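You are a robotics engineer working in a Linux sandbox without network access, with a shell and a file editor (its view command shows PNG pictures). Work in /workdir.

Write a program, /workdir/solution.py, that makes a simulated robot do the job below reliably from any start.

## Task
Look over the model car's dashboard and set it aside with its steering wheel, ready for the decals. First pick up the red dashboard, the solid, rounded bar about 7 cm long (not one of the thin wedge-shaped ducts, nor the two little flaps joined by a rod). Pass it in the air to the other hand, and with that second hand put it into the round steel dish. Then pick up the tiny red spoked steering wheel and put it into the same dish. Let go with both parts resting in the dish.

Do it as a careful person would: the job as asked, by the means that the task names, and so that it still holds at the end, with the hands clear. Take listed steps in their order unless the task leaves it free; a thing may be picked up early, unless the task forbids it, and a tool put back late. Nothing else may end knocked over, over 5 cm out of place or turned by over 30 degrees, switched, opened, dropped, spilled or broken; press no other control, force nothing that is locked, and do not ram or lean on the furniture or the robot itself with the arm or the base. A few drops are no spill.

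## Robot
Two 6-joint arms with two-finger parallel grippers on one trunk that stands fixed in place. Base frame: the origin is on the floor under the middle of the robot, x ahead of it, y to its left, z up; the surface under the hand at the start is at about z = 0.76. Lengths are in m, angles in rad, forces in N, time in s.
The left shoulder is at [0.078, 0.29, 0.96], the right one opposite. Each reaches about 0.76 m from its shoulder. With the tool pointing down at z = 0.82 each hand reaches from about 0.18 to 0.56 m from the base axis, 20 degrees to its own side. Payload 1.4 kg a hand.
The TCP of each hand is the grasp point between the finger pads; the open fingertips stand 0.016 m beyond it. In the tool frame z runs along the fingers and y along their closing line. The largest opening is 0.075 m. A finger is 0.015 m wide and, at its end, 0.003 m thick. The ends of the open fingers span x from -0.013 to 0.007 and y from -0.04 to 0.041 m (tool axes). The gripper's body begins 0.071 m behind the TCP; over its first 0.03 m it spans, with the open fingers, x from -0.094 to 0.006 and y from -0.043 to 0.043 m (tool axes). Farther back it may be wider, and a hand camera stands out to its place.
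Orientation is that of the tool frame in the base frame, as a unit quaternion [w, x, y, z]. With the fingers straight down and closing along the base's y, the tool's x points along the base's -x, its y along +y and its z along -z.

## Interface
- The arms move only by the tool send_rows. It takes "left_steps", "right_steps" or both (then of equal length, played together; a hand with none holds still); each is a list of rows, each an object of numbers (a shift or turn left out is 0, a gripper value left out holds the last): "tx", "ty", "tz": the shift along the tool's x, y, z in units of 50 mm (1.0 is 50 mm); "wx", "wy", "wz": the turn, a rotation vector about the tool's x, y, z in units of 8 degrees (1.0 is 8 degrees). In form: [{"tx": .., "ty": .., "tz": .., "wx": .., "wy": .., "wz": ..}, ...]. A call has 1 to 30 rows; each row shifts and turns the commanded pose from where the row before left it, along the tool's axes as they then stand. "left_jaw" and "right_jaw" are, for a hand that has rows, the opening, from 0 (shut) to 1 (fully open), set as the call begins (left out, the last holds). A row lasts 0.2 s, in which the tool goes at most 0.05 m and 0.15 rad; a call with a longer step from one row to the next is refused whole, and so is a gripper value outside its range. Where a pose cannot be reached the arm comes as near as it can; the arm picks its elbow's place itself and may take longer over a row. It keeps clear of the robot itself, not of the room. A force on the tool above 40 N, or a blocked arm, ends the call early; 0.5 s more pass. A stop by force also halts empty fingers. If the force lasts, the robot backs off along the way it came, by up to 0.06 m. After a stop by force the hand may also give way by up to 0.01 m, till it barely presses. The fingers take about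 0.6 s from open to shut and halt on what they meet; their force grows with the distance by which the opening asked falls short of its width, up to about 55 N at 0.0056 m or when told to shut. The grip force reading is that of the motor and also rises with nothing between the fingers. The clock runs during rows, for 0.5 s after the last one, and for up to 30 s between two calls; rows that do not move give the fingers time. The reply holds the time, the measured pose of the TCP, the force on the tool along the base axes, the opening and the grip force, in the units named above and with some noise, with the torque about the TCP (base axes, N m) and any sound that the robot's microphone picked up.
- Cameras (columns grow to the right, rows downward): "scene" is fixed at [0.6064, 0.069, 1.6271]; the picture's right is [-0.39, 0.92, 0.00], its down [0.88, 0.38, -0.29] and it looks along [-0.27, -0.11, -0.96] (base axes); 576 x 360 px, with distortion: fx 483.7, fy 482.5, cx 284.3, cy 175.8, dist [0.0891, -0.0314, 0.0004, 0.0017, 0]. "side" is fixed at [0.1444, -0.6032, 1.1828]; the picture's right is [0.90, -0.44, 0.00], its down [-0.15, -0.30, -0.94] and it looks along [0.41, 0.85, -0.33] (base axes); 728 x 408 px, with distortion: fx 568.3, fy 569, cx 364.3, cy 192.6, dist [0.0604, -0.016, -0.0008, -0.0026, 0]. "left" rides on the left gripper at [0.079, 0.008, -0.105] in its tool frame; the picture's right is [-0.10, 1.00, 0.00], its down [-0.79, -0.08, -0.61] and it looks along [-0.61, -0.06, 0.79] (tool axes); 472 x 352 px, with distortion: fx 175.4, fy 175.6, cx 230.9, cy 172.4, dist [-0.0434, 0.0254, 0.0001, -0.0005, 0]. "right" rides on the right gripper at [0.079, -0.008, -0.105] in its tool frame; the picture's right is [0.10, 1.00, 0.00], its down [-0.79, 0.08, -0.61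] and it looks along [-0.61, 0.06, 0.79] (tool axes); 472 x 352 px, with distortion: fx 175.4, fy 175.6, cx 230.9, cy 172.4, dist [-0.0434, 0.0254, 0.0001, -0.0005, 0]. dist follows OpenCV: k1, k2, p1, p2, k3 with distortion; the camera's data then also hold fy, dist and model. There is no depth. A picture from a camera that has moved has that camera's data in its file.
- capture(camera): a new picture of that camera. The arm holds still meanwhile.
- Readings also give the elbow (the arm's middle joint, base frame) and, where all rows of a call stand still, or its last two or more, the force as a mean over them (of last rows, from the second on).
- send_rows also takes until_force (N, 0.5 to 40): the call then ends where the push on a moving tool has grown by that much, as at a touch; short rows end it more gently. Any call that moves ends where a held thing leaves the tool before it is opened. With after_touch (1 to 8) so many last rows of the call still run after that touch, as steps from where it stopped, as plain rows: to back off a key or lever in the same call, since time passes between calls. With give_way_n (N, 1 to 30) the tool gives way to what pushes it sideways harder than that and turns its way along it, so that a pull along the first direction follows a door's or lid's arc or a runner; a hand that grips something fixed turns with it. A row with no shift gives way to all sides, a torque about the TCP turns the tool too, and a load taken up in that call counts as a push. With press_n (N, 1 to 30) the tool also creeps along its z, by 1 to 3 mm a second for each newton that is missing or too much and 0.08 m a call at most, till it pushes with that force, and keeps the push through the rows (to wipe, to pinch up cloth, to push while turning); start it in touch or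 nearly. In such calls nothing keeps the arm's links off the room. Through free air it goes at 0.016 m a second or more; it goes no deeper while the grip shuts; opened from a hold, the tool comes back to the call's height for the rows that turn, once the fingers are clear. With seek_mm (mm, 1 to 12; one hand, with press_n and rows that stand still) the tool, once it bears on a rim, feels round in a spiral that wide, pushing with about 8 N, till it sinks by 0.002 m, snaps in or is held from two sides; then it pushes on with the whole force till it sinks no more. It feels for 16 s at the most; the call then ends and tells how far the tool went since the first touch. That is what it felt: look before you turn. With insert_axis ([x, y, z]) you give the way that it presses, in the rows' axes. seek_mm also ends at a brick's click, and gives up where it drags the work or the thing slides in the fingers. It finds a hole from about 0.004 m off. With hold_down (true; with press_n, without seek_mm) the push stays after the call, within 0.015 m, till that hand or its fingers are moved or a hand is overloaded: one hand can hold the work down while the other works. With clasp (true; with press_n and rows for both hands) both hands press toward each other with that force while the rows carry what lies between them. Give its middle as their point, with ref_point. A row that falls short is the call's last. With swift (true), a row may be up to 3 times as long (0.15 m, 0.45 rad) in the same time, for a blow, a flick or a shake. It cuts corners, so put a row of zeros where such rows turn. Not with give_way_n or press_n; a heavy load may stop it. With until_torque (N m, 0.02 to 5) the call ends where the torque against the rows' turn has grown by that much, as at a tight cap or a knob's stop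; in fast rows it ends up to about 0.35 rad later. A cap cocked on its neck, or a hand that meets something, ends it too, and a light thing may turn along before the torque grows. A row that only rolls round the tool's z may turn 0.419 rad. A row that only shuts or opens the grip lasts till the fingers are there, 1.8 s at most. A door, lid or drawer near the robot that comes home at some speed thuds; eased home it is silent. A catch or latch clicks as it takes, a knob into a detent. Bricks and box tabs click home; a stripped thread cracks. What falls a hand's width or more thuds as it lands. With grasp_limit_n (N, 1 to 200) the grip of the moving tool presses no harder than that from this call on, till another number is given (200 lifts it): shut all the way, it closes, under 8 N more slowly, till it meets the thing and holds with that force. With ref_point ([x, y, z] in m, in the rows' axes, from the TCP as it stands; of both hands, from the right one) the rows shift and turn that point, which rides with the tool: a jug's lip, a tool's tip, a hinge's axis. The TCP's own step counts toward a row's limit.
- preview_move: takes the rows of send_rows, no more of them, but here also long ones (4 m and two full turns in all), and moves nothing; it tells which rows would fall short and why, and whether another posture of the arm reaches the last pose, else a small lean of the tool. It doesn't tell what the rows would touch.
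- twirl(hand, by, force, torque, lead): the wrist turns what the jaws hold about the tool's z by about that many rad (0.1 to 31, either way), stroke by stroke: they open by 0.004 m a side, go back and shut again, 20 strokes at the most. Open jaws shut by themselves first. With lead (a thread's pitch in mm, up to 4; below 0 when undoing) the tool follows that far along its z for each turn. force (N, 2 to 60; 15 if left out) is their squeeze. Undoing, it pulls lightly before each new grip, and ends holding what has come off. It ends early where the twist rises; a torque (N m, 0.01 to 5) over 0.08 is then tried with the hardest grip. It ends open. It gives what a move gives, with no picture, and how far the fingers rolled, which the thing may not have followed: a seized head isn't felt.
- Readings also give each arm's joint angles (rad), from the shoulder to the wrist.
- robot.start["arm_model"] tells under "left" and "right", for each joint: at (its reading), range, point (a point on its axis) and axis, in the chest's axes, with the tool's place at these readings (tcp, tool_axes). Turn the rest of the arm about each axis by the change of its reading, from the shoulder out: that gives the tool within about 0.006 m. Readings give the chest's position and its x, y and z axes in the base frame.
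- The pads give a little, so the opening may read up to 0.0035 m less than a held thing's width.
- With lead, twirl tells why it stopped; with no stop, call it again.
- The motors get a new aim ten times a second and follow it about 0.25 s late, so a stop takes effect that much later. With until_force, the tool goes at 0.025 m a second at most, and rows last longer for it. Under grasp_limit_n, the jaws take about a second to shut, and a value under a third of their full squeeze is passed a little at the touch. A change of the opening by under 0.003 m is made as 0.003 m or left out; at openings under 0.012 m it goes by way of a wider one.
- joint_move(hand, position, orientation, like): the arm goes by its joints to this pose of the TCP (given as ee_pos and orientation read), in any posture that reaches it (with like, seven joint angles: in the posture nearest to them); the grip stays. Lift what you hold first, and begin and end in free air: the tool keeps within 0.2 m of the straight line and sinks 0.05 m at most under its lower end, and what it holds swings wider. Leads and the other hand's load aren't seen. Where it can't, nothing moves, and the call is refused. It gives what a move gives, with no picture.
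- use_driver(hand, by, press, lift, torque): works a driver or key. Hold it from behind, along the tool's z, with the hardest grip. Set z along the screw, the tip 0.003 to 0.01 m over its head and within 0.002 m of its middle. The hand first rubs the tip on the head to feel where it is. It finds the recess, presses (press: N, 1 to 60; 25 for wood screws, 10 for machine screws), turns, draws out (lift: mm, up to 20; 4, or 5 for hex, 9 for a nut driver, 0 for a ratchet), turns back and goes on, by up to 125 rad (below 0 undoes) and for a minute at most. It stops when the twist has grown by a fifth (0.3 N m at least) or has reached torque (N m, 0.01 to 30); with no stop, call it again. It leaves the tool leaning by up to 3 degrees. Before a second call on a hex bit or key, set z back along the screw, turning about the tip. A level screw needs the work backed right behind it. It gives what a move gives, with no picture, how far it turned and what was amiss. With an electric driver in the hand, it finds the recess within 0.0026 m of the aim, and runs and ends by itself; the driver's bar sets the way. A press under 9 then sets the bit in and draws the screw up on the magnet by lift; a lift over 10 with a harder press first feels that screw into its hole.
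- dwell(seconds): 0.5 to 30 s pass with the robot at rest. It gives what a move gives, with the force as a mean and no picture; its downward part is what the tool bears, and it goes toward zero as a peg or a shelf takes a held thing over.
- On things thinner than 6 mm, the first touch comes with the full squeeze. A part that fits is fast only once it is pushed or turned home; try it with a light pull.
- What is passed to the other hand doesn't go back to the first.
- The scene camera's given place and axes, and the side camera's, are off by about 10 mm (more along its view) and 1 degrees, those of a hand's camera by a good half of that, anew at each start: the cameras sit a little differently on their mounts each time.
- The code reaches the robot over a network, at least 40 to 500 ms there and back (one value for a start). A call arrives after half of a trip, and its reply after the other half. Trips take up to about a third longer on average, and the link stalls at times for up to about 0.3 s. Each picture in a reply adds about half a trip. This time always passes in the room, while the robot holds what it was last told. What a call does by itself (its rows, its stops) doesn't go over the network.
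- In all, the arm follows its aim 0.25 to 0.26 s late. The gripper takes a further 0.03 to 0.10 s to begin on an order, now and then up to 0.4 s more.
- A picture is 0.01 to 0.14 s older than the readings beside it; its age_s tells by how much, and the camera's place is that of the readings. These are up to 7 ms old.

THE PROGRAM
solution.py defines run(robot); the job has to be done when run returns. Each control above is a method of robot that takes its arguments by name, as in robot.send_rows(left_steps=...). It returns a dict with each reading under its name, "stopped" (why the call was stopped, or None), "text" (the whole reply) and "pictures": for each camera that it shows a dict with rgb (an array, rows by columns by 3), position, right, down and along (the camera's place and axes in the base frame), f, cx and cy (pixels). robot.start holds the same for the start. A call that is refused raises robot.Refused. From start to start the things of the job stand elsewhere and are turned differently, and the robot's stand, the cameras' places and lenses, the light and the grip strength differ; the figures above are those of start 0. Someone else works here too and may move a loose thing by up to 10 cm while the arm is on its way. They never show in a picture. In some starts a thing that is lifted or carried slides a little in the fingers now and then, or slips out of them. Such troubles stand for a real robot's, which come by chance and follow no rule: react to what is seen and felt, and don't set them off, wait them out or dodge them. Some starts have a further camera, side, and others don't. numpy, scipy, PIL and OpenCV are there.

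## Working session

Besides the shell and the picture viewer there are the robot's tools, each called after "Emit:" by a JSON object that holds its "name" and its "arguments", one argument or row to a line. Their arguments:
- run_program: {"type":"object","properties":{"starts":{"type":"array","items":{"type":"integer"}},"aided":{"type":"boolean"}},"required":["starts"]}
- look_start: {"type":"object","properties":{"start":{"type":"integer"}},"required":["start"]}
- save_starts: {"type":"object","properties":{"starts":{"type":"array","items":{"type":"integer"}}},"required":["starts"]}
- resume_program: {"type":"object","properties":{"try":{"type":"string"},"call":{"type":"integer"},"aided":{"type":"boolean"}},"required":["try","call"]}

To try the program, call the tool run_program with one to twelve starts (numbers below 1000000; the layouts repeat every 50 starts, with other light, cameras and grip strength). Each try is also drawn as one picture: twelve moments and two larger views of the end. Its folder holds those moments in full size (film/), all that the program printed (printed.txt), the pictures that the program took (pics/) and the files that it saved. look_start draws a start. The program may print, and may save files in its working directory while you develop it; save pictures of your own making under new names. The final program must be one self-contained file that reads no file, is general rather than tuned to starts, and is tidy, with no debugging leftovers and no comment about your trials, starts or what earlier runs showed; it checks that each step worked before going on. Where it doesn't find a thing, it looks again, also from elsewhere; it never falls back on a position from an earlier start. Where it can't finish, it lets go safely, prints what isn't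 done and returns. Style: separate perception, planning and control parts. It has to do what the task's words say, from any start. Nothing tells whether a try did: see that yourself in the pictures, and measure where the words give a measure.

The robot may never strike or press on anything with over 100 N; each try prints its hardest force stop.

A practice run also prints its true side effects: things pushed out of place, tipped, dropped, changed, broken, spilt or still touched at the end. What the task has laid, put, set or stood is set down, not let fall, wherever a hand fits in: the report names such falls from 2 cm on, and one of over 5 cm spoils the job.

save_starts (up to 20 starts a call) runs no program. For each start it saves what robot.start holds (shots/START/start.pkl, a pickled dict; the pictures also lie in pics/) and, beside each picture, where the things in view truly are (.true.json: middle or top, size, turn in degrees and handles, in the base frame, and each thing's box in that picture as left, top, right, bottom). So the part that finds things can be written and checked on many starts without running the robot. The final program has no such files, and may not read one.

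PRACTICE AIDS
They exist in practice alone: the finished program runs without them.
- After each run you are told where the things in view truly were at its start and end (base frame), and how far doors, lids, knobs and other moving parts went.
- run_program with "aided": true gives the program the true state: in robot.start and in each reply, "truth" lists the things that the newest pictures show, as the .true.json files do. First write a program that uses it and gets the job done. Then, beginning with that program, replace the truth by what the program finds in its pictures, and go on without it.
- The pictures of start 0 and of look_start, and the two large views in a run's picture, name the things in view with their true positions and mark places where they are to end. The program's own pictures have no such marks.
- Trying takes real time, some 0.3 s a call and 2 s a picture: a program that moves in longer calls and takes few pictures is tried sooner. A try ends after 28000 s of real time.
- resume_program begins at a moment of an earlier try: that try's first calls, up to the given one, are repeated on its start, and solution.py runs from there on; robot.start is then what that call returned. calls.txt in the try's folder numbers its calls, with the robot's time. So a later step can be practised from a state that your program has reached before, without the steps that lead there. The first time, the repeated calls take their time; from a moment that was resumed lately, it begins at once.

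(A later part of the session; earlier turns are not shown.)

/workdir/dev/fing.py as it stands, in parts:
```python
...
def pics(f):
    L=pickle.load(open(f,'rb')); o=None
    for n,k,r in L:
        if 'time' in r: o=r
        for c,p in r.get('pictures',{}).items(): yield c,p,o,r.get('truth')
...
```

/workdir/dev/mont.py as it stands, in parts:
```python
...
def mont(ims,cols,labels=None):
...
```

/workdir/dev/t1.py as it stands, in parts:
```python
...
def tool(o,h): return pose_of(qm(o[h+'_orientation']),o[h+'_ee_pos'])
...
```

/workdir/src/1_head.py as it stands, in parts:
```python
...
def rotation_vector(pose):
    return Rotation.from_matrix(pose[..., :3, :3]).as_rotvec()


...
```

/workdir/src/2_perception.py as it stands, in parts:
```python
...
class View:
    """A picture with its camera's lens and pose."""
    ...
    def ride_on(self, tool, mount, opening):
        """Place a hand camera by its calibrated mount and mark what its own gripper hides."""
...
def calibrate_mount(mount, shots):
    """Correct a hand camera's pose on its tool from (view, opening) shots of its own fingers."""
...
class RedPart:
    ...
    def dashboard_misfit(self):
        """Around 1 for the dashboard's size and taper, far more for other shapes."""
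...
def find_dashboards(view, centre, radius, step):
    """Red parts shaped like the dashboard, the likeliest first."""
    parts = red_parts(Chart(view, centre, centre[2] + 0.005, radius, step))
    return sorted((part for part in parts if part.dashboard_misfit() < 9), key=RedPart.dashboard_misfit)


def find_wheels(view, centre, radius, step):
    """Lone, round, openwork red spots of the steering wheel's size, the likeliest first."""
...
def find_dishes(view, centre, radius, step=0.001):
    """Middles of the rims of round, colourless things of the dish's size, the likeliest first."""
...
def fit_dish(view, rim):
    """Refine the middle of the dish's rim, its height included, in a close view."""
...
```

```bash
cd /workdir && cat src/2_perception.py
```

```text
# --------------------------------------------------------------------------------------------
# Perception
# --------------------------------------------------------------------------------------------

def redness(rgb):
    """About 0 on grey and on warm light, and 0.3 to 1 on the red plastic."""
    logs = np.log(rgb.astype(np.float32) + 20)
    bright = logs.sum(2) >= np.percentile(logs.sum(2), 60)
    logs -= np.median(logs[bright] - logs[bright].mean(1, keepdims=True), 0)
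    return logs[..., 0] - logs[..., 1] - np.maximum(logs[..., 1] - logs[..., 2], 0)


def sample(image, pixels, outside=0.0):
    return ndimage.map_coordinates(image, [pixels[..., 1], pixels[..., 0]], output=np.float32,
                                   order=1, cval=outside)


def grow(mask, cells):
    size = 2 * int(round(cells)) + 1
    return cv2.dilate(mask.astype(np.uint8), cv2.getStructuringElement(cv2.MORPH_ELLIPSE, (size, size))) > 0


class View:
    """A picture with its camera's lens and pose."""

    def __init__(self, picture):
        rgb = np.asarray(picture["rgb"])
        axes = np.column_stack([picture[name] for name in ("right", "down", "along")])
        self.pose = pose_of(Rotation.from_matrix(axes).as_matrix(), picture["position"])
        self.focal = np.array([picture["f"], picture.get("fy", picture["f"])])
        self.middle = np.array([picture["cx"], picture["cy"]])
        self.distortion = picture.get("dist", np.zeros(5))
        self.red = redness(rgb)
        self.light = cv2.GaussianBlur(rgb[..., 1].astype(np.float32), (0, 0), 0.6)
        self.hidden = np.zeros(self.red.shape, bool)

    def lens(self, points):
        """Pixels of points given in the camera's frame."""
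        k1, k2, p1, p2, k3 = self.distortion
        depth = np.maximum(points[..., 2], 1e-4)
        x, y = points[..., 0] / depth, points[..., 1] / depth
        r2 = x * x + y * y
        radial = 1 + r2 * (k1 + r2 * (k2 + r2 * k3))
        bent = np.stack([x * radial + 2 * p1 * x * y + p2 * (r2 + 2 * x * x),
                         y * radial + 2 * p2 * x * y + p1 * (r2 + 2 * y * y)], -1)
        bent[r2 > 1.3 * np.sum((self.middle / self.focal) ** 2)] = -10
        return bent * self.focal + self.middle

    def project(self, points):
        return self.lens(apply(inv(self.pose), points))

    def mask_of(self, solids):
        """Silhouette of convex solids whose corners are given in the camera's frame."""
        mask = np.zeros(self.red.shape, np.uint8)
        for corners in solids:
            cv2.fillConvexPoly(mask, cv2.convexHull(np.round(self.lens(corners)).astype(np.int32)), 1)
        return mask > 0

    def ride_on(self, tool, mount, opening):
        """Place a hand camera by its calibrated mount and mark what its own gripper hides."""
        body = grid([-0.094, 0.008], [-0.055, 0.055], [-0.058, -0.110]).reshape(-1, 3)
        self.pose = tool @ mount
        self.hidden = self.mask_of(apply(inv(mount), [*finger_solids(opening), body]))
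        self.hidden[-25:] = True
        return self


class Chart:
    """A view redrawn on a level plane around a point, so that things can be measured on it."""

    def __init__(self, view, centre, z, radius, step):
        offsets = np.arange(-radius, radius, step)
        points = grid(centre[0] + offsets, centre[1] + offsets, [z])[:, :, 0]
        pixels = view.project(points)
        self.step = step
        self.xy = points[..., :2]
        self.seen = sample(view.hidden, pixels, outside=1.0) < 0.5
        self.red = sample(view.red, pixels) * self.seen
        self.light = sample(view.light, pixels)

    def smooth(self, image, size):
        return cv2.GaussianBlur(image.astype(np.float32), (0, 0), size / self.step)

    def ring(self, inner, outer):
        """Kernel that averages over a ring, and the bearing of each of its cells."""
        reach = int(np.ceil(outer / self.step))
        x, y = np.mgrid[-reach:reach + 1, -reach:reach + 1] * self.step
        kernel = (np.hypot(x, y) >= inner) & (np.hypot(x, y) <= outer)
        return kernel / kernel.sum(), np.arctan2(y, x)

    def ring_mean(self, image, inner, outer):
        return cv2.filter2D(image.astype(np.float32), -1, self.ring(inner, outer)[0],
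                            borderType=cv2.BORDER_CONSTANT)

    def slopes(self):
        """Relative change of brightness per mm, along x and y."""
        usable = ~grow(~self.seen, 0.004 / self.step)
        return np.array(np.gradient(np.log(self.smooth(self.light, 0.0008) + 20))) * usable * 0.001 / self.step

    def clutter(self):
        """Points on the outlines of whatever lies on the table; soft shadows have none."""
        return self.xy[(norm(self.slopes(), axis=0) > 0.05) | (self.red > 0.3)]


@dataclass
class Outline:
    """Points on a model's outline in one view; `place` maps parameters to the model's pose in the camera."""
    view: View
    place: callable
    points: np.ndarray
    normals: np.ndarray
    dark_inside: bool = True

    def pixels(self, parameters):
        return self.view.lens(apply(self.place(parameters), self.points))

    def contrast(self, candidates):
        """How much darker the picture is inside the outline than outside, for each set of parameters."""
        pixels = self.view.lens(apply(np.array([self.place(c) for c in candidates]), self.points))
        outside, inside = (np.log(sample(self.view.light, pixels + side * self.normals) + 10) for side in (2, -2))
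        return np.clip(outside - inside, -0.7, 0.7).sum(1)

    def edges(self, parameters, reach):
        """The strongest edge across the outline near each point, and whether there is one."""
        steps = np.arange(-reach, reach + 0.01, 0.25)
        lines = self.pixels(parameters)[:, None] + steps[:, None] * self.normals[:, None]
        half = 0.75 * self.normals[:, None]
        rise = sample(self.view.light, lines + half) - sample(self.view.light, lines - half)
        rise = ndimage.gaussian_filter1d(rise if self.dark_inside else np.abs(rise), 1.5, axis=1, mode="nearest")
        best = rise.argmax(1)
        return lines[np.arange(len(lines)), best], (rise.max(1) > 6) & (best > 0) & (best < len(steps) - 1)


def fit_outlines(outlines_at, start, spread, reaches=(5, 4, 3, 2, 2, 2)):
    """Fit parameters, expected within `spread` of zero, so that outlines lie on the pictures' edges.

    Returns them with the share of outline points that found their edge.
    """
    parameters, spread = np.array(start, float), np.array(spread)
    for reach in reaches:
        outlines = outlines_at(parameters)
        edges, found = zip(*(outline.edges(parameters, reach) for outline in outlines))
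        found = np.concatenate(found)
        if found.sum() < 12:
            return parameters, 0.0

        def gaps(values):
            return np.concatenate([((outline.pixels(values) - edge) * outline.normals).sum(1)
                                   for outline, edge in zip(outlines, edges)])

        for _ in range(4):
            gap = gaps(parameters)
            slope = np.column_stack([(gaps(parameters + 1e-5 * d) - gap) / 1e-5 for d in np.eye(len(spread))])
            weight = found / (1 + (4 * gap / reach) ** 2) / 0.4 ** 2
            parameters = parameters - np.linalg.solve(slope.T * weight @ slope + np.diag(spread ** -2),
                                                      slope.T @ (weight * gap) + parameters / spread ** 2)
    return parameters, np.mean(found & (np.abs(gaps(parameters)) < 0.8))


def nudge(parameters):
    return shift(*parameters[:3]) @ turn(*parameters[3:])


def finger_solids(opening):
    """Both fingers as convex pieces."""
    sections = finger_sections(opening)
    return np.concatenate([sections[:, :-1], sections[:, 1:]], 2).reshape(-1, 8, 3)


def finger_outline(view, place, parameters, opening):
    """The visible outline of a pair of fingers, without their roots."""
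    solids = finger_solids(opening)
    in_camera = apply(place(parameters), solids)
    points, normals = [np.zeros((0, 3))], [np.zeros((0, 2))]
    for corners, pixels in zip(solids, view.lens(in_camera)):
        hull = cv2.convexHull(pixels.astype(np.float32), returnPoints=False).ravel()
        for a, b in zip(hull, np.roll(hull, -1)):
            count = int(round(norm(pixels[b] - pixels[a]) / 2.5))
            normal = unit((pixels[b] - pixels[a])[::-1] * (1, -1))
            points.append(corners[a] + np.outer((np.arange(count) + 0.5) / max(count, 1), corners[b] - corners[a]))
            normals.append(np.tile(normal * np.sign(normal @ (pixels[a] - pixels.mean(0))), (count, 1)))
    points, normals = np.vstack(points), np.vstack(normals)
    beyond = view.lens(apply(place(parameters), points)) + 2 * normals
    covered = view.mask_of(in_camera) | grow(view.hidden, 3) | grow(view.red > 0.25, 2)
    keep = (sample(covered, beyond, outside=1.0) < 0.2) & (points[:, 2] > -0.034) & (points[:, 0] > -0.031)
    return Outline(view, place, points[keep], normals[keep])


def fit_fingers(outlines_at, search, spread):
    """Search shifts of up to `search` for the fingers, then fit shift and turn closely."""
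    offsets = np.arange(-search, search + 1e-6, 0.003)
    candidates = grid(offsets, offsets, offsets, [0], [0], [0]).reshape(-1, 6)
    contrast = sum(outline.contrast(candidates) for outline in outlines_at(np.zeros(6)))
    fits = [fit_outlines(outlines_at, candidates[i], spread) for i in np.argsort(-contrast)[[0, 3, 9]]]
    parameters, quality = max(fits, key=lambda fit: fit[1])
    return nudge(parameters), quality


def calibrate_mount(mount, shots):
    """Correct a hand camera's pose on its tool from (view, opening) shots of its own fingers."""
    def place(parameters):
        return inv(mount @ nudge(parameters))

    correction, quality = fit_fingers(
        lambda parameters: [finger_outline(view, place, parameters, opening) for view, opening in shots],
        search=0.018, spread=[0.006] * 3 + [0.5 * DEG] * 3)
    return mount @ correction, quality


def locate_other_hand(view, tool, opening, other_view, other_tool, other_opening):
    """Where the other tool truly is as reckoned from this one, each camera seeing the other's fingers."""
    def other_in_camera(parameters):
        return inv(view.pose) @ other_tool @ nudge(parameters)

    def this_in_other_camera(parameters):
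        return inv(other_view.pose) @ other_tool @ inv(other_tool @ nudge(parameters)) @ tool

    correction, quality = fit_fingers(
        lambda parameters: [finger_outline(view, other_in_camera, parameters, other_opening),
                            finger_outline(other_view, this_in_other_camera, parameters, opening)],
        search=0.027, spread=[0.015] * 3 + [5 * DEG] * 3)
    return other_tool @ correction if quality > 0.55 else None


class RedPart:
    """A red patch on a chart, measured along its long axis, which points to the thinner end."""

    def __init__(self, points, step, whole=True):
        axis = np.linalg.eigh(np.cov(points.T))[1][:, 1]
        along = (points - points.mean(0)) @ axis
        self.axis = axis if along.max() > -along.min() else -axis
        self.across = self.axis[::-1] * (-1, 1)
        self.centre = points.mean(0) + axis * (along.max() + along.min()) / 2
        self.length = np.ptp(along) + step
        self.area = len(points) * step ** 2
        self.points, self.step, self.whole = points, step, whole

    def section(self, offset):
        """Middle and width of the stretch that a fingertip covers at this offset from the centre."""
        local = (self.points - self.centre) @ np.column_stack([self.axis, self.across])
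        away = np.abs(local[:, 0] - offset)
        low, high = np.percentile(local[away <= away.min() + 0.005, 1], [1, 99])
        return self.centre + offset * self.axis + (low + high) / 2 * self.across, high - low + self.step

    def dashboard_misfit(self):
        """Around 1 for the dashboard's size and taper, far more for other shapes."""
        counts = np.histogram(self.points @ self.axis, len(DASHBOARD_WIDTHS))[0]
        widths = counts * self.step ** 2 / (self.length / len(counts))
        filled = self.area / (cv2.contourArea(cv2.convexHull(self.points.astype(np.float32))) + 1e-9)
        return (((self.length - DASHBOARD_LENGTH - 0.001) / 0.004) ** 2
                + np.mean(((widths - DASHBOARD_WIDTHS - 0.001) / 0.0025) ** 2) + (max(0, 0.8 - filled) / 0.06) ** 2)


def red_parts(chart, threshold=0.22):
    mask = ~grow(~grow(chart.red > threshold, 0.001 / chart.step), 0.001 / chart.step)
    labels, _ = ndimage.label(ndimage.binary_fill_holes(mask))
    border = grow(~chart.seen, 0.0015 / chart.step)
    border[[0, -1]] = border[:, [0, -1]] = True
    parts = []
    for label, window in enumerate(ndimage.find_objects(labels), 1):
        cells = labels[window] == label
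        if cells.sum() * chart.step ** 2 > 40e-6:
            parts.append(RedPart(chart.xy[window][cells], chart.step, not border[window][cells].any()))
    return parts


def find_dashboards(view, centre, radius, step):
    """Red parts shaped like the dashboard, the likeliest first."""
    parts = red_parts(Chart(view, centre, centre[2] + 0.005, radius, step))
    return sorted((part for part in parts if part.dashboard_misfit() < 9), key=RedPart.dashboard_misfit)


def find_wheels(view, centre, radius, step):
    """Lone, round, openwork red spots of the steering wheel's size, the likeliest first."""
    chart = Chart(view, centre, centre[2] + 0.003, radius, step)
    inside, around = (0, WHEEL_RADIUS + 0.0005), (WHEEL_RADIUS + 0.003, WHEEL_RADIUS + 0.006)
    red = chart.ring_mean(np.minimum(chart.red, 0.5), *inside) - chart.ring_mean(np.minimum(chart.red, 0.5), *around)
    peaks = (red > 0.04) & (red == ndimage.maximum_filter(red, int(0.02 / step)))
    rim = (chart.ring_mean(chart.light, WHEEL_RADIUS + 0.0005, WHEEL_RADIUS + 0.0025)
           - chart.ring_mean(chart.light, WHEEL_RADIUS - 0.002, WHEEL_RADIUS))
    bearings = np.linspace(0, 2 * np.pi, 24, endpoint=False)
    circle = np.column_stack([np.cos(bearings), np.sin(bearings), 0 * bearings])
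    found = []
    for row, column in np.argwhere(peaks):
        reach = int(0.003 / step)
        window = np.s_[max(row - reach, 0):row + reach + 1, max(column - reach, 0):column + reach + 1]
        middle = np.append(chart.xy[window].reshape(-1, 2)[rim[window].argmax()], centre[2] + 0.003)
        rings = middle + WHEEL_RADIUS * np.array([0.3, 0.6, 0.9, 1.6])[:, None, None] * circle
        light, colour = (sample(image, view.project(rings)) for image in (view.light, view.red))
        light = light / (np.median(light[3]) + 1)
        openwork = 0.4 < light[1].mean() < 0.92 and np.percentile(light[1], 85) > 0.55
        lone = np.mean((colour[3] < 0.12) & (light[3] > 0.75)) > 0.7
        if openwork and lone and np.mean(light[2] < 0.92) > 0.85 and np.median(colour[3]) < 0.1:
            wheel = RedPart(rings[:3, :, :2].reshape(-1, 2), step)
            wheel.length = 2 * WHEEL_RADIUS
            found.append((light[2].std() + light[3].std() - min(red[row, column], 0.1), wheel))
    return [wheel for _, wheel in sorted(found, key=lambda entry: entry[0])]


def find_dishes(view, centre, radius, step=0.001):
    """Middles of the rims of round, colourless things of the dish's size, the likeliest first."""
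    chart = Chart(view, centre, centre[2] + DISH_HEIGHT, radius, step)
    usable = ~grow(~chart.seen | (chart.red > 0.3), 0.004 / step)
    x, y = chart.slopes() * usable
    strength = x * x + y * y + 0.02 ** 2
    kernel, bearing = chart.ring(DISH_RADIUS - 0.002, DISH_RADIUS + 0.002)
    roundness = sum(cv2.filter2D((field / strength).astype(np.float32), -1, kernel * wave(2 * bearing),
                                 borderType=cv2.BORDER_CONSTANT)
                    for field, wave in ((x * x - y * y, np.cos), (2 * x * y, np.sin)))
    roundness /= np.maximum(chart.ring_mean(usable, DISH_RADIUS - 0.002, DISH_RADIUS + 0.002), 0.6)
    table = chart.ring_mean(chart.light > 0.6 * np.percentile(view.light, 85), 0.050, 0.060) / np.maximum(
        chart.ring_mean(chart.seen, 0.050, 0.060), 0.1)
    peaks = (roundness > 0.3) & (table > 0.5) & (roundness == ndimage.maximum_filter(roundness, int(0.06 / step)))
    return [np.append(chart.xy[peaks][i], centre[2] + DISH_HEIGHT) for i in np.argsort(-roundness[peaks])]


def fit_dish(view, rim):
    """Refine the middle of the dish's rim, its height included, in a close view."""
    bearings = np.linspace(0, 2 * np.pi, 90, endpoint=False)
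    circle = DISH_RADIUS * np.column_stack([np.cos(bearings), np.sin(bearings), 0 * bearings])
    covered = grow(view.hidden | (view.red > 0.3), 4)

    def place(parameters):
        return inv(view.pose) @ shift(*(rim + parameters))

    def outlines_at(parameters):
        pixels = view.lens(apply(place(parameters), circle))
        normals = unit((np.roll(pixels, 1, 0) - np.roll(pixels, -1, 0))[:, ::-1] * (1, -1))
        keep = sample(covered, pixels, outside=1.0) < 0.5
        return [Outline(view, place, circle[keep], normals[keep], dark_inside=False)]

    correction, quality = fit_outlines(outlines_at, np.zeros(3), [0.01, 0.01, 0.006])
    return rim + correction if quality > 0.55 else None


def red_in_dish(view, rim):
    """Points of the red parts that lie in the dish."""
    chart = Chart(view, rim, rim[2] - DISH_DEPTH + 0.007, DISH_RADIUS + 0.002, 0.0005)
    return chart.xy[(chart.red > 0.25) & (norm(chart.xy - rim[:2], axis=-1) < DISH_RADIUS)]


def free_end_points(tool, views):
    """Points, in the tool's frame, of what both views show as red beside the fingers' straight edge."""
    points = grid(np.arange(0.008, 0.070, 0.001), np.arange(-0.022, 0.022, 0.001), np.arange(-0.035, 0.055, 0.001))
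    red = np.all([sample(view.red, view.project(apply(tool, points))) > 0.25 for view in views], 0)
    labels, _ = ndimage.label(red)
    at_fingers = np.bincount(labels[:8].ravel(), minlength=2)[1:]
    return points[labels == at_fingers.argmax() + 1] if at_fingers.max() > 40 else None
```

```bash
cd /workdir && cat dev/base.py && cat dev/mont.py && cat dev/t1.py && sed -n 1,60p dev/fing.py
```

```text
import numpy as np, cv2, pickle
from scipy.spatial.transform import Rotation as Rot
np.set_printoptions(suppress=True,linewidth=200,precision=4)
def rv(v): return Rot.from_rotvec(v).as_matrix()
def lg(R): return Rot.from_matrix(R).as_rotvec()
def qm(q): return Rot.from_quat([q[1],q[2],q[3],q[0]]).as_matrix()
DOWN=np.diag([-1.,1,-1])
class Chain:
    def __init__(s,start,hand):
        m=start['arm_model'][hand]; keep=[0,1,3,4,5,6]
        C=np.array(start['chest axes']).T; o=np.array(start['chest position'])
        s.at=np.array(m['at'])[keep]; s.lim=np.array(m['range'])[keep]
        s.pt=np.array(m['point'])[keep]@C.T+o; s.ax=np.array(m['axis'])[keep]@C.T
        s.ax/=np.linalg.norm(s.ax,axis=1)[:,None]
        s.p0=C@np.array(m['tcp'])+o; s.R0=Rot.from_matrix(C@np.array(m['tool_axes']).T).as_matrix()
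    def fk(s,q,full=False):
        R=np.eye(3); t=np.zeros(3); P=[];A=[]
        for a,p,d in zip(s.ax,s.pt,q-s.at):
            P.append(R@p+t);A.append(R@a)
            r=cv2.Rodrigues(a*d)[0]; t=t+R@(p-r@p); R=R@r
        p=R@s.p0+t; R=R@s.R0
        return (p,R,np.array(P),np.array(A)) if full else (p,R)
    def ik(s,p,R,q0=None,n=40):
        q=s.at.copy() if q0 is None else q0.copy()
        for i in range(n):
            pp,RR,P,A=s.fk(q,True)
            e=np.r_[p-pp,0.2*cv2.Rodrigues(R@RR.T)[0][:,0]]
            if np.linalg.norm(e)<2e-5: break
            J=np.r_[np.cross(A,pp-P).T,0.2*A.T]
            d=J.T@np.linalg.solve(J@J.T+1e-5*np.eye(6),e)
            q=np.clip(q+d*min(1,0.4/np.abs(d).max()),s.lim[:,0],s.lim[:,1])
        return q,np.linalg.norm(e)
class Log:
    def __init__(s,r): s.r=r; s.L=[('start',{},r.start)]; s.start=r.start; s.Refused=r.Refused
    def __getattr__(s,n):
        f=getattr(s.r,n)
        def g(**k):
            o=f(**k); s.L.append((n,k,o)); return o
        return g
    def save(s): pickle.dump(s.L,open('log.pkl','wb'))
class Bot:
    def __init__(s,r):
        s.r=r; s.o=r.start; s.ch={h:Chain(r.start,h) for h in ('left','right')}
        s.cmd={h:s.pose(h) for h in s.ch}
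    def pose(s,h): return np.array(s.o[h+'_ee_pos']),qm(s.o[h+'_orientation'])
    def q(s,h): return np.array(s.o[h+'_joint angles'])[[0,1,3,4,5,6]]
    def rows(s,a,b,n):
        (p0,R0),(p1,R1)=a,b; w=lg(R0.T@R1)/n; out=[]
        for i in range(n):
            t=(R0@rv(w*i)).T@(p1-p0)/n/0.05; ww=w/np.radians(8)
            out.append(dict(zip(('tx','ty','tz','wx','wy','wz'),map(float,np.r_[t,ww]))))
        return out
    def show(s,h,tag,p=None,R=None):
        pp,RR=s.pose(h); o=s.o
        print(file=open('trace.txt','a'),*(tag,h,'t',o['time'],'p',pp,'err',None if p is None else ((pp-p)*1000).round(1),None if R is None else np.degrees(lg(RR@R.T)).round(1),'F',o[h+'_contact_force'],'w',o[h+'_width'],'g',o[h+'_grip_force'],o['stopped']))
    def move(s,h,p,R,step=0.03,frm=None,tail=0,**k):
        a=frm or s.pose(h); p=np.array(p,float)
        n=int(max(1,np.ceil(np.linalg.norm(p-a[0])/step),np.ceil(np.linalg.norm(lg(a[1].T@R))/0.12)))
        s.o=s.r.send_rows(**{h+'_steps':s.rows(a,(p,R),n)+[{'tx':0.}]*tail},**k); s.cmd[h]=(p,R)
        s.show(h,'move',p,R)
    def jaw(s,h,w,n=3,**k):
        s.o=s.r.send_rows(**{h+'_steps':[{'tx':0.}]*n,h+'_jaw':w/0.075},**k); s.show(h,'jaw')
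    def go(s,h,p,R,it=2,step=0.04,**k):
        p=np.array(p,float)
        def send(p,R,**k):
            a=s.cmd[h]
            n=int(max(1,np.ceil(np.linalg.norm(p-a[0])/step),np.ceil(np.linalg.norm(lg(a[1].T@R))/0.12)))
            s.o=s.r.send_rows(**{h+'_steps':s.rows(a,(p,R),n)+[{}]},**k); s.cmd[h]=(p,R)
        send(p,R,**k)
        for i in range(it):
            pp,RR=s.pose(h); c,C=s.cmd[h]
            if np.linalg.norm(pp-p)<0.001 or np.linalg.norm(pp-p)>0.03: break
            send(c+p-pp,R@RR.T@C)
        s.show(h,'go',p,R)
def ori(yaw,pitch=0,roll=0):
    D=np.radians
    return rv([0,0,D(yaw)])@DOWN@rv([0,D(pitch),0])@rv([D(roll),0,0])
import sys,cv2,numpy as np
def mont(ims,cols,labels=None):
    h=max(i.shape[0] for i in ims); w=max(i.shape[1] for i in ims)
    rows=(len(ims)+cols-1)//cols
    M=np.zeros((rows*h,cols*w,3),np.uint8)
    for k,i in enumerate(ims):
        i=i.copy()
        if labels: cv2.putText(i,str(labels[k]),(3,14),cv2.FONT_HERSHEY_SIMPLEX,0.5,(0,255,255),1)
        M[k//cols*h:k//cols*h+i.shape[0],k%cols*w:k%cols*w+i.shape[1]]=i
    return M
if __name__=='__main__':
    out=sys.argv[1]; cols=int(sys.argv[2]); sc=float(sys.argv[3]); fs=sys.argv[4:]
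    ims=[cv2.resize(cv2.imread(f),None,fx=sc,fy=sc,interpolation=cv2.INTER_CUBIC if sc>1 else cv2.INTER_AREA) for f in fs]
    cv2.imwrite(out,mont(ims,cols,[f.replace('shots/','').replace('pics/','').replace('.png','')[-28:] for f in fs]))
import sys,json,pickle,glob,time; sys.path.insert(0,'dev')
from mont import mont
from fing import pics,qm
exec(open('src/1_head.py').read()+open('src/2_perception.py').read())
np.set_printoptions(suppress=True,linewidth=200,precision=4)
def tool(o,h): return pose_of(qm(o[h+'_orientation']),o[h+'_ee_pos'])
if __name__=='__main__':
  for s in sorted(int(p.split('/')[1]) for p in glob.glob('shots/*')):
    d=pickle.load(open(f'shots/{s}/start.pkl','rb')); T={t['name']:np.array(t['centre']) for t in json.load(open(f'shots/{s}/pics/000_scene.true.json'))['things']}
    cam=sys.argv[1]
    if cam not in d['pictures']: continue
    v=View(d['pictures'][cam]); C=np.array([0.5,0,0.76]); t0=time.time()
    D=red_parts(Chart(v,C,0.765,0.45,0.001)); D.sort(key=RedPart.dashboard_misfit)
    e=lambda p,n: int(norm(p[:2]-T[n][:2])*1000)
    print(s,'dash',[(e(p.centre,'red dashboard'),round(float(p.dashboard_misfit()),1),int(p.length*1000)) for p in D[:2]],'wheel',[e(p.centre,'red steering wheel') for p in find_wheels(v,C,0.45,0.001)],'dish',[e(p,'steel parts dish') for p in find_dishes(v,C,0.45)],round(time.time()-t0,1))
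import sys,glob; sys.path.insert(0,'dev')
from base import *
from mont import mont
from scipy.optimize import least_squares
from scipy.ndimage import map_coordinates, gaussian_filter
K=np.array([[175.4,0,230.9],[0,175.6,172.4],[0,0,1]]); DI=np.array([-0.0434,0.0254,0.0001,-0.0005,0])
def proj(Q):
    x=Q[...,0]/Q[...,2];y=Q[...,1]/Q[...,2];r=x*x+y*y;k=1+DI[0]*r+DI[1]*r*r
    return np.stack([K[0,0]*(x*k+2*DI[2]*x*y+DI[3]*(r+2*x*x))+K[0,2],K[1,1]*(y*k+DI[2]*(r+2*y*y)+2*DI[3]*x*y)+K[1,2]],-1)
def pics(f):
    L=pickle.load(open(f,'rb')); o=None
    for n,k,r in L:
        if 'time' in r: o=r
        for c,p in r.get('pictures',{}).items(): yield c,p,o,r.get('truth')
def mount(p,o,h):
    R=qm(o[h+'_orientation']); return R.T@(p['position']-o[h+'_ee_pos']),R.T@np.stack([p['right'],p['down'],p['along']],1)
if __name__=='__main__':
    for c,p,o,_ in pics('runs/003_start0/log.pkl'):
        if c in('left','right'):
            t,R=mount(p,o,c); print(c,t*1000,R[:,0],R[:,2],o[c+'_width'])
    ims=[]
    for s in (0,7):
        P=[(c,p,o) for c,p,o,_ in pics(f'runs/003_start{s}/log.pkl') if c=='left']
        for c,p,o in (P[1],P[-3]):
            im=p['rgb'][140:300,90:400,::-1]; im=(255*(im/255.)**0.6).astype(np.uint8)
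            ims.append(cv2.resize(im,None,fx=3,fy=3,interpolation=cv2.INTER_CUBIC))
    cv2.imwrite('dev/m.png',mont(ims,2))
```

View /workdir/start0/pics/000_scene.png

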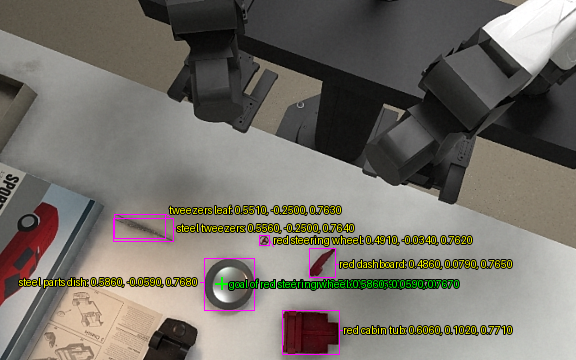

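```bash
cd /workdir && cat dev/e2.py && cat dev/e3.py && python -c "
import pickle
d=pickle.load(open('shots/0/start.pkl','rb'))
print(d['arm_model']); print([k for k in d]); print({k:v for k,v in d['pictures']['left'].items() if k!='rgb'})
"; cat shots/0/pics/000_scene.true.json | head -c 3000
```

```text
def run(robot):
    r=Log(robot)
    try:
        b=Bot(r); T={t['name']:t for t in robot.start['truth']}
        b.go('left',[0.25,0.42,0.95],ori(0)); b.go('right',[0.25,-0.42,0.95],ori(0))
        r.capture(camera='scene'); r.capture(camera='side')
        for h,sg in (('left',1),('right',-1)):
            for p,o in (([0.40,0.15,0.90],(-20,0,0)),([0.40,0.15,0.85],(-20,0,0)),([0.40,0.15,0.81],(-20,0,0)),([0.40,0.15,0.85],(-20,0,0)),
                        ([0.40,0.10,0.85],(-20,0,0)),([0.40,0.15,0.85],(-20,0,0)),
                        ([0.40,0.15,0.85],(30,0,0)),([0.40,0.15,0.85],(-80,0,0)),([0.48,0.10,0.85],(-25,-10,0)),([0.55,0.05,0.85],(-25,-25,0)),([0.33,0.15,0.85],(-25,0,0))):
                b.go(h,[p[0],sg*p[1],p[2]],ori(sg*o[0],o[1],sg*o[2])); r.capture(camera=h)
            b.go(h,[0.25,sg*0.42,0.95],ori(0))
        RL=ori(-30,0,45); RR=RL@rv([-np.pi/2,0,0])@rv([0,0,np.pi]); p=np.array([0.36,0.02,0.86])
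        b.go('left',p,RL,left_jaw=0.015/0.075)
        b.go('right',[0.3,-0.15,0.95],ori(90),right_jaw=0.03/0.075)
        for d in (0.08,0.04,0.0):
            b.go('right',p+0.035*RL[:,0]-d*RR[:,2],RR); r.capture(camera='right');r.capture(camera='left')
        r.capture(camera='side');r.capture(camera='scene')
        print(b.o['text'])
    finally: r.save()
def run(robot):
    r=Log(robot)
    try:
        b=Bot(r)
        T=lambda n: np.array([t for t in b.o['truth'] if t['name']==n][0]['centre'])
        W,Di,Da=T('red steering wheel'),T('steel parts dish'),T('red dashboard')
        b.go('left',[0.25,0.42,0.95],ori(0)); b.go('right',[0.25,-0.42,0.95],ori(0))
        r.capture(camera='scene')
        def look(h,P,yaw,pitch,ahead,z,side=0):
            R=ori(yaw,pitch); p=P+rv([0,0,np.radians(yaw)])@[ahead,side,0]; p[2]=z
            if b.ch[h].ik(p,R)[1]>1e-3: return
            b.go(h,b.pose(h)[0]*[1,1,0]+[0,0,0.85],b.cmd[h][1],it=0); b.go(h,p*[1,1,0]+[0,0,0.85],R,it=0); b.go(h,p,R); r.capture(camera=h)
        for yaw in (-110,-70,-30,10,50): look('left',Da,yaw,-22,0.05,0.81)
        for yaw in (-110,-70,-30,10,50): look('left',Da,yaw,0,0.03,0.81)
        for yaw in (-70,-30,10): look('left',np.array([0.56,0.08,0]),yaw,-22,0,0.9)
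        b.go('left',[0.25,0.42,0.95],ori(0))
        for yaw in (-20,30,80): look('right',W,yaw,-25,0.04,0.80)
        for yaw in (-20,30,80): look('right',Di,yaw,-30,0.04,0.83)
        for yaw in (70,30,-10): look('right',np.array([0.56,-0.05,0]),yaw,-22,0,0.9)
        for yaw in (110,70,30,-10,-50): look('right',np.array([0.47,-0.06,0]),yaw,0,0,0.9)
        b.go('right',[0.25,-0.42,0.95],ori(0))
    finally: r.save()
{'left': {'at': [0.50073, 0.20159, 0.0, 1.65003, 1.29032, 1.57621, 0.49759], 'range': [[-2.58309, 3.01942], [-1.53589, 2.05949], [0.0, 0.0], [0.03491, 3.05433], [-1.53589, 1.53589], [0.03491, 3.10669], [-2.05949, 2.05949]], 'point': [[0.06, 0.3, -0.0409], [0.0775, 0.2904, 0.0], [0.0775, 0.2904, 0.0], [0.1239, 0.265, 0.2587], [0.345, 0.144, 0.2484], [0.3796, 0.1251, 0.1744], [0.3451, 0.1442, 0.1391]], 'axis': [[0.0, 0.0, -1.0], [0.4801, 0.8772, 0.0], [0.0, 0.0, 0.0], [0.4801, 0.8772, 0.0], [0.4801, 0.8772, 0.0], [0.8772, -0.4801, -0.0003], [-0.0023, -0.005, 1.0]], 'slides': [False, False, False, False, False, False, False], 'tcp': [0.3014, 0.145, 0.008], 'tool_axes': [[-1.0, 0.0031, -0.0023], [0.0031, 1.0, 0.005], [0.0023, 0.005, -1.0]]}, 'right': {'at': [0.50004, 0.20228, 0.0, 1.64846, 1.28788, 1.56312, 0.50073], 'range': [[-2.58309, 3.01942], [-1.53589, 2.05949], [0.0, 0.0], [0.03491, 3.05433], [-1.53589, 1.53589], [0.03491, 3.10669], [-2.05949, 2.05949]], 'point': [[0.06, -0.3, -0.0409], [0.0775, -0.2904, 0.0], [0.0775, -0.2904, 0.0], [0.1241, -0.265, 0.2586], [0.3453, -0.1441, 0.2486], [0.3801, -0.1251, 0.1747], [0.3454, -0.1438, 0.1393]], 'axis': [[0.0, 0.0, 1.0], [-0.4795, 0.8776, 0.0], [0.0, 0.0, 0.0], [-0.4795, 0.8776, 0.0], [-0.4795, 0.8776, 0.0], [-0.8776, -0.4794, -0.003], [-0.001, 0.0081, -1.0]], 'slides': [False, False, False, False, False, False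, False], 'tcp': [0.3013, -0.1427, 0.0083], 'tool_axes': [[-1.0, 0.0008, 0.001], [0.0008, 1.0, 0.0081], [-0.001, 0.0081, -1.0]]}}
['stopped', 'text', 'time', 'left_ee_pos', 'left_orientation', 'left_contact_force', 'left_wrist_torque', 'left_width', 'left_grip_force', 'left_joint angles', 'left_elbow', 'right_ee_pos', 'right_orientation', 'right_contact_force', 'right_wrist_torque', 'right_width', 'right_grip_force', 'right_joint angles', 'right_elbow', 'chest position', 'chest axes', 'pictures', 'arm_model']
{'position': array([0.2216, 0.1521, 1.0725]), 'right': array([0.1003, 0.995 , 0.0043]), 'down': array([ 0.7858, -0.0818,  0.613 ]), 'along': array([ 0.6102, -0.0581, -0.79  ]), 'f': 175.4, 'cx': 230.9, 'cy': 172.4, 'fy': 175.6, 'dist': array([-0.0434,  0.0254,  0.0001, -0.0005,  0.    ]), 'model': 'radial', 'age_s': 0.046}
{"time_s": 0.0, "things": [{"name": "red dashboard", "centre": [0.486, 0.079, 0.765], "size": [0.067, 0.019, 0.01], "yaw": 161.0, "tilt": 0, "foot_top_z": [0.76, 0.77], "box": [309, 248, 335, 277]}, {"name": "steel parts dish", "centre": [0.586, -0.059, 0.768], "size": [0.088, 0.084, 0.017], "yaw": 66.0, "tilt": 0, "foot_top_z": [0.76, 0.777], "box": [204, 258, 254, 310]}, {"name": "red steering wheel", "centre": [0.491, -0.034, 0.762], "size": [0.017, 0.017, 0.004], "yaw": -2.0, "tilt": 0, "foot_top_z": [0.76, 0.764], "box": [259, 235, 269, 245]}, {"name": "tweezers leaf", "centre": [0.551, -0.25, 0.763], "moves": "turns", "axis": [0.0, 0.0, 1.0], "pivot": [0.554, -0.202, 0.763], "now": -0.0, "shut_open": [0.0, 4.0], "box": [114, 214, 165, 238]}, {"name": "steel tweezers", "centre": [0.556, -0.25, 0.764], "size": [0.12, 0.006, 0.008], "yaw": -90.0, "tilt": 0, "foot_top_z": [0.76, 0.768], "box": [113, 218, 173, 241]}, {"name": "red cabin tub", "centre":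 [0.606, 0.102, 0.771], "size": [0.095, 0.07, 0.021], "yaw": -70.0, "tilt": 0, "foot_top_z": [0.76, 0.781], "box": [282, 310, 339, 354]}]}
```

```bash
cd /workdir && cat > dev/t2.py <<'EOF'
exec(open('dev/t1.py').read().split("if __name__")[0])
REF=pickle.load(open('dev/fing.pkl','rb'))[1]
def nominal(d,h): return inv(tool(d,h))@View(d['pictures'][h]).pose
if __name__=='__main__':
  for s in range(20):
    d=pickle.load(open(f'shots/{s}/start.pkl','rb'))
    for h in ('left','right'):
        t0=time.time(); m0=nominal(d,h)
        m,q=calibrate_mount(m0,[(View(d['pictures'][h]),d[h+'_width'])])
        print(s,h,round(q,2),((m[:3,3]-m0[:3,3])*1000).round(1),np.degrees(rotation_vector(m@inv(m0))).round(2),(np.array(REF[(s,h)])[:3]*1000).round(1) if (s,h) in REF else None,round(time.time()-t0,1))
EOF
python dev/t2.py
```

```text
0 left 0.97 [-0.4 -1.2  3.2] [-0.15  0.55  0.35] [ 0.7 -1.9  3. ] 0.2
0 right 0.98 [ 4.8  4.  -1.5] [-0.36  0.56  0.  ] [ 6.8  4.9 -1.9] 0.1
1 left 1.0 [ 5.2 -3.3 -9.4] [-0.05  0.54 -0.13] [  6.1  -3.8 -10.4] 0.1
1 right 0.99 [  4.9   0.1 -11.5] [-0.5   0.56  0.31] [  6.5  -1.  -12.1] 0.1
2 left 1.0 [-1.3  4.8 -6.5] [-0.44  0.58  0.07] [ 0.   5.  -6.9] 0.1
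2 right 1.0 [-0.2  1.9 -4.3] [ 0.39  0.64 -0.38] [ 0.7  2.5 -4.3] 0.1
3 left 0.99 [-8.   7.   2.2] [-0.01  0.   -0.08] [-7.4  6.3  1.8] 0.1
3 right 0.99 [-2.7  2.1  7.3] [-0.33  0.89 -0.03] [-1.6  1.3  6.8] 0.1
4 left 0.98 [-3.  -1.1 -2.4] [-0.46  0.58 -0.19] [-1.6 -1.5 -2.7] 0.1
4 right 0.99 [-1.8 -3.1  1.9] [-0.39  0.69 -0.17] [-0.7 -2.7  1.5] 0.1
5 left 1.0 [ 3.2  5.3 -8. ] [-0.07  0.62 -0.42] [ 3.9  4.8 -8.9] 0.1
5 right 0.99 [ 3.2 -2.3  1.7] [0.24 0.53 0.02] [ 4.1 -2.7  1. ] 0.1
6 left 0.98 [-12.   -9.5   5.9] [ 0.56  0.23 -0.12] [-11.3  -9.5   5.1] 0.1
6 right 0.98 [-7.7 -4.1  6.6] [ 0.24  0.97 -0.12] [-5.6 -3.8  6.2] 0.1
7 left 0.99 [-3.8  3.8  2.1] [-0.52 -0.11  0.15] [-2.3  2.5  1.9] 0.1
7 right 0.99 [ 2.6 -2.1 -9. ] [-0.3   0.73  0.32] [ 4.3 -1.3 -9.9] 0.1
8 left 0.96 [ 1.1  7.5 -1.8] [ 0.02  0.58 -0.21] [ 1.9  6.9 -2.1] 0.1
8 right 0.97 [ 5.  -1.8 -6.1] [0.1  0.98 0.01] [ 6.7 -2.2 -6.8] 0.1
9 left 1.0 [ 4.1  3.2 -3.8] [ 0.16  0.38 -0.23] [ 5.   3.6 -4.5] 0.1
9 right 0.97 [-5.6 -3.3  5.5] [-0.11  0.72  0.38] [-5.1 -4.4  4.9] 0.1
10 left 0.98 [-3.1  0.1  5. ] [ 0.17  0.57 -0.06] [-1.9 -0.1  4.5] 0.1
10 right 0.97 [-10.4   1.2   8.7] [-0.51  0.51 -0.18] [-10.2   1.9   8.1] 0.1
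11 left 1.0 [-0.5  1.9 -7.9] [ 0.29  0.6  -0.06] [ 0.6  1.5 -8.8] 0.1
11 right 0.97 [-0.4  2.1  0.1] [-0.16 -0.12 -0.46] [ 1.4  1.8 -0.5] 0.1
12 left 0.99 [-2.1  2.9  2.1] [ 0.14  0.29 -0.29] [-1.   3.1  1.3] 0.1
12 right 0.98 [-6.  -4.5  5.5] [-0.08 -0.03 -0.33] [-5.8 -3.7  5. ] 0.1
13 left 1.0 [ 0.9  1.  -4.8] [-0.31  1.05 -0.35] [ 1.5  0.4 -5.3] 0.1
13 right 0.98 [-5.3  0.  10.8] [-0.32  0.62  0.23] [-4.9 -1.  10.3] 0.1
14 left 1.0 [-3.8 -2.9  7.1] [-0.19  0.72 -0.26] [-3.  -3.   6.5] 0.1
14 right 0.98 [7.1 4.6 3.4] [ 0.37  0.36 -0.21] [9.5 4.  3.3] 0.1
15 left 1.0 [ 1.5 -3.9  0.3] [-0.05  0.42 -0.16] [ 2.2 -4.3 -0.2] 0.1
15 right 0.99 [-1.9 -2.3  8.5] [-0.08  0.47 -0.21] [-1.7 -3.3  8.3] 0.1
16 left 0.97 [-5.6  2.1 -1.3] [-0.5   0.84  0.1 ] [-4.7  1.3 -2.1] 0.1
16 right 0.94 [-11.1   2.3   4.9] [-0.12  0.5   0.18] [-9.3  1.8  4.3] 0.1
17 left 1.0 [ 2.8 -2.4 -1. ] [-0.46  0.4  -0.04] [ 3.8 -1.7 -1. ] 0.1
17 right 1.0 [ 5.1 -6.9  0.1] [-0.07  0.31 -0.06] [ 4.9 -6.4 -0.5] 0.1
18 left 0.99 [-7.2 -2.4  0.4] [-0.27  0.9   0.14] [-5.8 -3.3  0. ] 0.1
18 right 0.99 [-3.6 -2.2  1.2] [-0.18  0.13  0.28] [-1.4 -2.   0.8] 0.1
19 left 0.98 [-5.2  0.1  7.2] [-0.45  1.02  0.14] [-4.5  0.1  6.6] 0.1
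19 right 0.98 [-0.2  2.3  1.3] [-0.49  0.49 -0.1 ] [1.4 1.3 0.5] 0.1
```

```bash
cd /workdir && cat > dev/t3.py <<'EOF'
exec(open('dev/t2.py').read().split("if __name__")[0].replace("exec(open('dev/t1.py').read().split(","")if 0 else open('dev/t1.py').read().split("if __name__")[0])
def nominal(d,h): return inv(tool(d,h))@View(d['pictures'][h]).pose
for f in sys.argv[1:]:
    L=pickle.load(open(f+'/log.pkl','rb')); d=L[0][2]
    M={h:calibrate_mount(nominal(d,h),[(View(d['pictures'][h]),d[h+'_width'])])[0] for h in('left','right')}
    T={t['name']:np.array(t['centre']) for t in d['truth']}
    ims=[]
    for i,(c,p,o,_) in enumerate(pics(f+'/log.pkl')):
        if c not in M: continue
        v=View(p).ride_on(tool(o,c),M[c],o[c+'_width']); t0=time.time()
        tb=lambda n: np.r_[T[n][:2],0.76]
        e=lambda p,n: tuple(((p[:2]-T[n][:2])*1000).round().astype(int).tolist())
        D=find_dashboards(v,tb('red dashboard'),0.15,0.0005); W=find_wheels(v,tb('red steering wheel'),0.13,0.0005); Di=find_dishes(v,tb('steel parts dish'),0.17)
        F=[fit_dish(v,x) for x in Di]
        print(i,c,(np.array(o[c+'_ee_pos'])).round(2),'D',[(e(p.centre,'red dashboard'),round(float(p.dashboard_misfit()),1),p.whole) for p in D],'W',[e(p.centre,'red steering wheel') for p in W],'Di',[(e(x,'steel parts dish'),None if y is None else (e(y,'steel parts dish'),round(float(y[2]-0.777)*1000,1))) for x,y in zip(Di,F)],round(time.time()-t0,1))
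EOF
python dev/t3.py runs/004_start4 runs/004_start6 runs/004_start16
```

```text
1 right [ 0.29 -0.17  1.02] D [((-4, -33), 6.1, True)] W [(-22, -11)] Di [] 0.2
2 left [0.28 0.44 0.99] D [] W [] Di [] 0.1
5 left [0.41 0.06 0.81] D [] W [] Di [((-24, 39), None), ((-7, 0), ((-13, 13), 7.2)), ((113, -2), None)] 0.2
6 left [0.44 0.07 0.81] D [] W [] Di [] 0.1
7 left [0.47 0.09 0.81] D [((2, 3), 1.0, False)] W [] Di [] 0.1
8 left [0.47 0.12 0.81] D [((-1, 3), 1.0, True)] W [] Di [] 0.1
9 left [0.45 0.15 0.81] D [((-6, 0), 7.5, False)] W [] Di [] 0.1
10 left [0.41 0.08 0.81] D [] W [] Di [((-11, 7), ((-9, 3), -2.6)), ((110, 0), None)] 0.2
11 left [0.43 0.08 0.81] D [] W [] Di [] 0.2
12 left [0.45 0.1  0.81] D [] W [] Di [] 0.1
13 left [0.45 0.12 0.81] D [] W [] Di [] 0.1
14 left [0.44 0.14 0.81] D [] W [] Di [] 0.1
15 left [0.56 0.08 0.9 ] D [] W [] Di [] 0.1
16 right [ 0.38 -0.18  0.8 ] D [] W [(-3, 0)] Di [((-45, -29), None)] 0.2
17 right [ 0.38 -0.15  0.8 ] D [] W [(-8, -4)] Di [] 0.2
18 right [ 0.35 -0.13  0.8 ] D [] W [(-11, -10)] Di [] 0.2
19 right [ 0.56 -0.09  0.83] D [] W [] Di [((-5, -1), ((-6, -2), 0.2)), ((33, 150), None)] 0.1
20 right [ 0.56 -0.06  0.83] D [] W [] Di [((-9, -8), ((-8, -6), -2.4)), ((38, 133), None)] 0.2
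21 right [ 0.53 -0.04  0.83] D [] W [] Di [((-10, -12), ((-12, -16), 2.4))] 0.2
22 right [ 0.47 -0.06  0.9 ] D [] W [(-23, -5)] Di [((-10, -21), ((-10, -21), 0.3))] 0.2
23 right [ 0.47 -0.06  0.9 ] D [] W [] Di [((-9, -9), ((-3, -11), -13.4)), ((38, 149), None)] 0.2
1 right [ 0.3  -0.14  0.97] D [((6, -21), 2.3, True), ((69, -50), 7.0, False)] W [] Di [] 0.2
2 left [0.26 0.46 1.  ] D [] W [] Di [] 0.2
5 left [0.45 0.16 0.81] D [((4, -4), 8.1, False)] W [] Di [((101, 50), None)] 0.2
6 left [0.48 0.16 0.81] D [] W [] Di [] 0.1
7 left [0.51 0.18 0.81] D [] W [] Di [] 0.1
8 left [0.52 0.22 0.81] D [((-2, 9), 4.5, False)] W [] Di [] 0.1
9 left [0.5  0.25 0.81] D [((-5, 6), 2.3, False)] W [] Di [] 0.1
10 left [0.46 0.18 0.81] D [] W [] Di [((71, -46), ((71, -46), 0.0))] 0.2
11 left [0.48 0.18 0.81] D [] W [] Di [] 0.1
12 left [0.49 0.2  0.81] D [] W [] Di [] 0.1
13 left [0.5  0.22 0.81] D [] W [] Di [] 0.1
14 left [0.48 0.23 0.81] D [] W [] Di [] 0.1
15 left [0.56 0.08 0.9 ] D [] W [] Di [] 0.1
16 right [ 0.42 -0.16  0.8 ] D [] W [(3, 4)] Di [((-3, -5), ((-10, -9), 3.4))] 0.1
17 right [ 0.41 -0.12  0.8 ] D [] W [(-1, 6)] Di [] 0.2
18 right [ 0.38 -0.1   0.8 ] D [] W [(-5, 3)] Di [] 0.2
19 right [ 0.57 -0.08  0.83] D [] W [] Di [((5, 5), ((1, 3), 3.0)), ((114, 8), None)] 0.2
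20 right [ 0.57 -0.05  0.83] D [] W [] Di [((-2, 5), ((-3, 3), 2.4))] 0.2
21 right [ 0.54 -0.03  0.83] D [] W [] Di [((-5, 1), ((-4, -2), 2.6))] 0.2
22 right [ 0.47 -0.06  0.9 ] D [] W [(-5, 1)] Di [((-2, -7), ((-2, -7), 8.5))] 0.2
23 right [ 0.47 -0.06  0.9 ] D [] W [] Di [((-2, -2), ((-2, -2), 0.3))] 0.2
1 right [ 0.33 -0.22  0.97] D [((-12, -5), 1.5, True)] W [(-11, 0)] Di [] 0.2
2 left [0.28 0.45 0.97] D [] W [] Di [] 0.1
5 left [0.44 0.12 0.81] D [((3, -11), 0.3, True)] W [] Di [((-12, 9), ((-13, 4), -1.5)), ((4, -49), ((3, -47), 1.2))] 0.2
6 left [0.47 0.12 0.81] D [] W [] Di [] 0.1
7 left [0.5  0.14 0.81] D [] W [] Di [] 0.1
8 left [0.5  0.17 0.81] D [] W [] Di [] 0.1
9 left [0.49 0.2  0.81] D [((-3, -1), 2.6, False)] W [] Di [] 0.1
10 left [0.44 0.13 0.81] D [] W [] Di [((110, -14), None)] 0.2
11 left [0.46 0.13 0.81] D [((111, -39), 2.8, False)] W [] Di [] 0.1
12 left [0.48 0.15 0.81] D [] W [] Di [] 0.1
13 left [0.49 0.17 0.81] D [] W [] Di [] 0.1
14 left [0.47 0.19 0.81] D [] W [] Di [] 0.1
15 left [0.56 0.08 0.9 ] D [] W [] Di [] 0.1
16 right [ 0.4  -0.19  0.8 ] D [] W [(-3, -2)] Di [((-29, -11), ((-10, -4), -8.7)), ((109, 150), ((115, 152), -2.0)), ((-49, 146), None)] 0.2
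17 right [ 0.39 -0.15  0.8 ] D [((-20, -29), 6.8, False)] W [(-2, -2)] Di [] 0.2
18 right [ 0.37 -0.13  0.8 ] D [] W [(-2, -3)] Di [] 0.2
19 right [ 0.57 -0.12  0.83] D [] W [] Di [((-4, -3), ((-3, -4), -1.5)), ((96, -8), None)] 0.2
20 right [ 0.57 -0.09  0.83] D [] W [] Di [((17, 168), None), ((-3, -5), ((-2, -4), -1.0))] 0.2
21 right [ 0.54 -0.07  0.83] D [] W [] Di [((-2, -4), ((-1, -5), 0.7))] 0.2
22 right [ 0.47 -0.06  0.9 ] D [] W [(-6, -6)] Di [((-6, -5), ((-6, -6), 2.6))] 0.2
23 right [ 0.47 -0.06  0.9 ] D [] W [] Di [] 0.1
```

```bash
cd /workdir && cat > dev/t4.py <<'EOF'
exec(open('dev/t1.py').read().split("if __name__")[0])
def nominal(d,h): return inv(tool(d,h))@View(d['pictures'][h]).pose
f=sys.argv[1]; idx=[int(a) for a in sys.argv[2:]]
L=pickle.load(open(f+'/log.pkl','rb')); d=L[0][2]
M={h:calibrate_mount(nominal(d,h),[(View(d['pictures'][h]),d[h+'_width'])])[0] for h in('left','right')}
ims=[]
for i,(c,p,o,_) in enumerate(pics(f+'/log.pkl')):
    if i not in idx: continue
    v=View(p).ride_on(tool(o,c),M[c],o[c+'_width'])
    im=p['rgb'][...,::-1].copy()
    cs,_=cv2.findContours(v.hidden.astype(np.uint8),cv2.RETR_LIST,cv2.CHAIN_APPROX_NONE); cv2.drawContours(im,cs,-1,(0,255,0),1)
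    ims.append(im)
cv2.imwrite('dev/m.png',mont(ims,3,idx))
EOF
python dev/t4.py runs/004_start16 6 7 8 11 12 15 17 20 23
```

```text
(no output)
```

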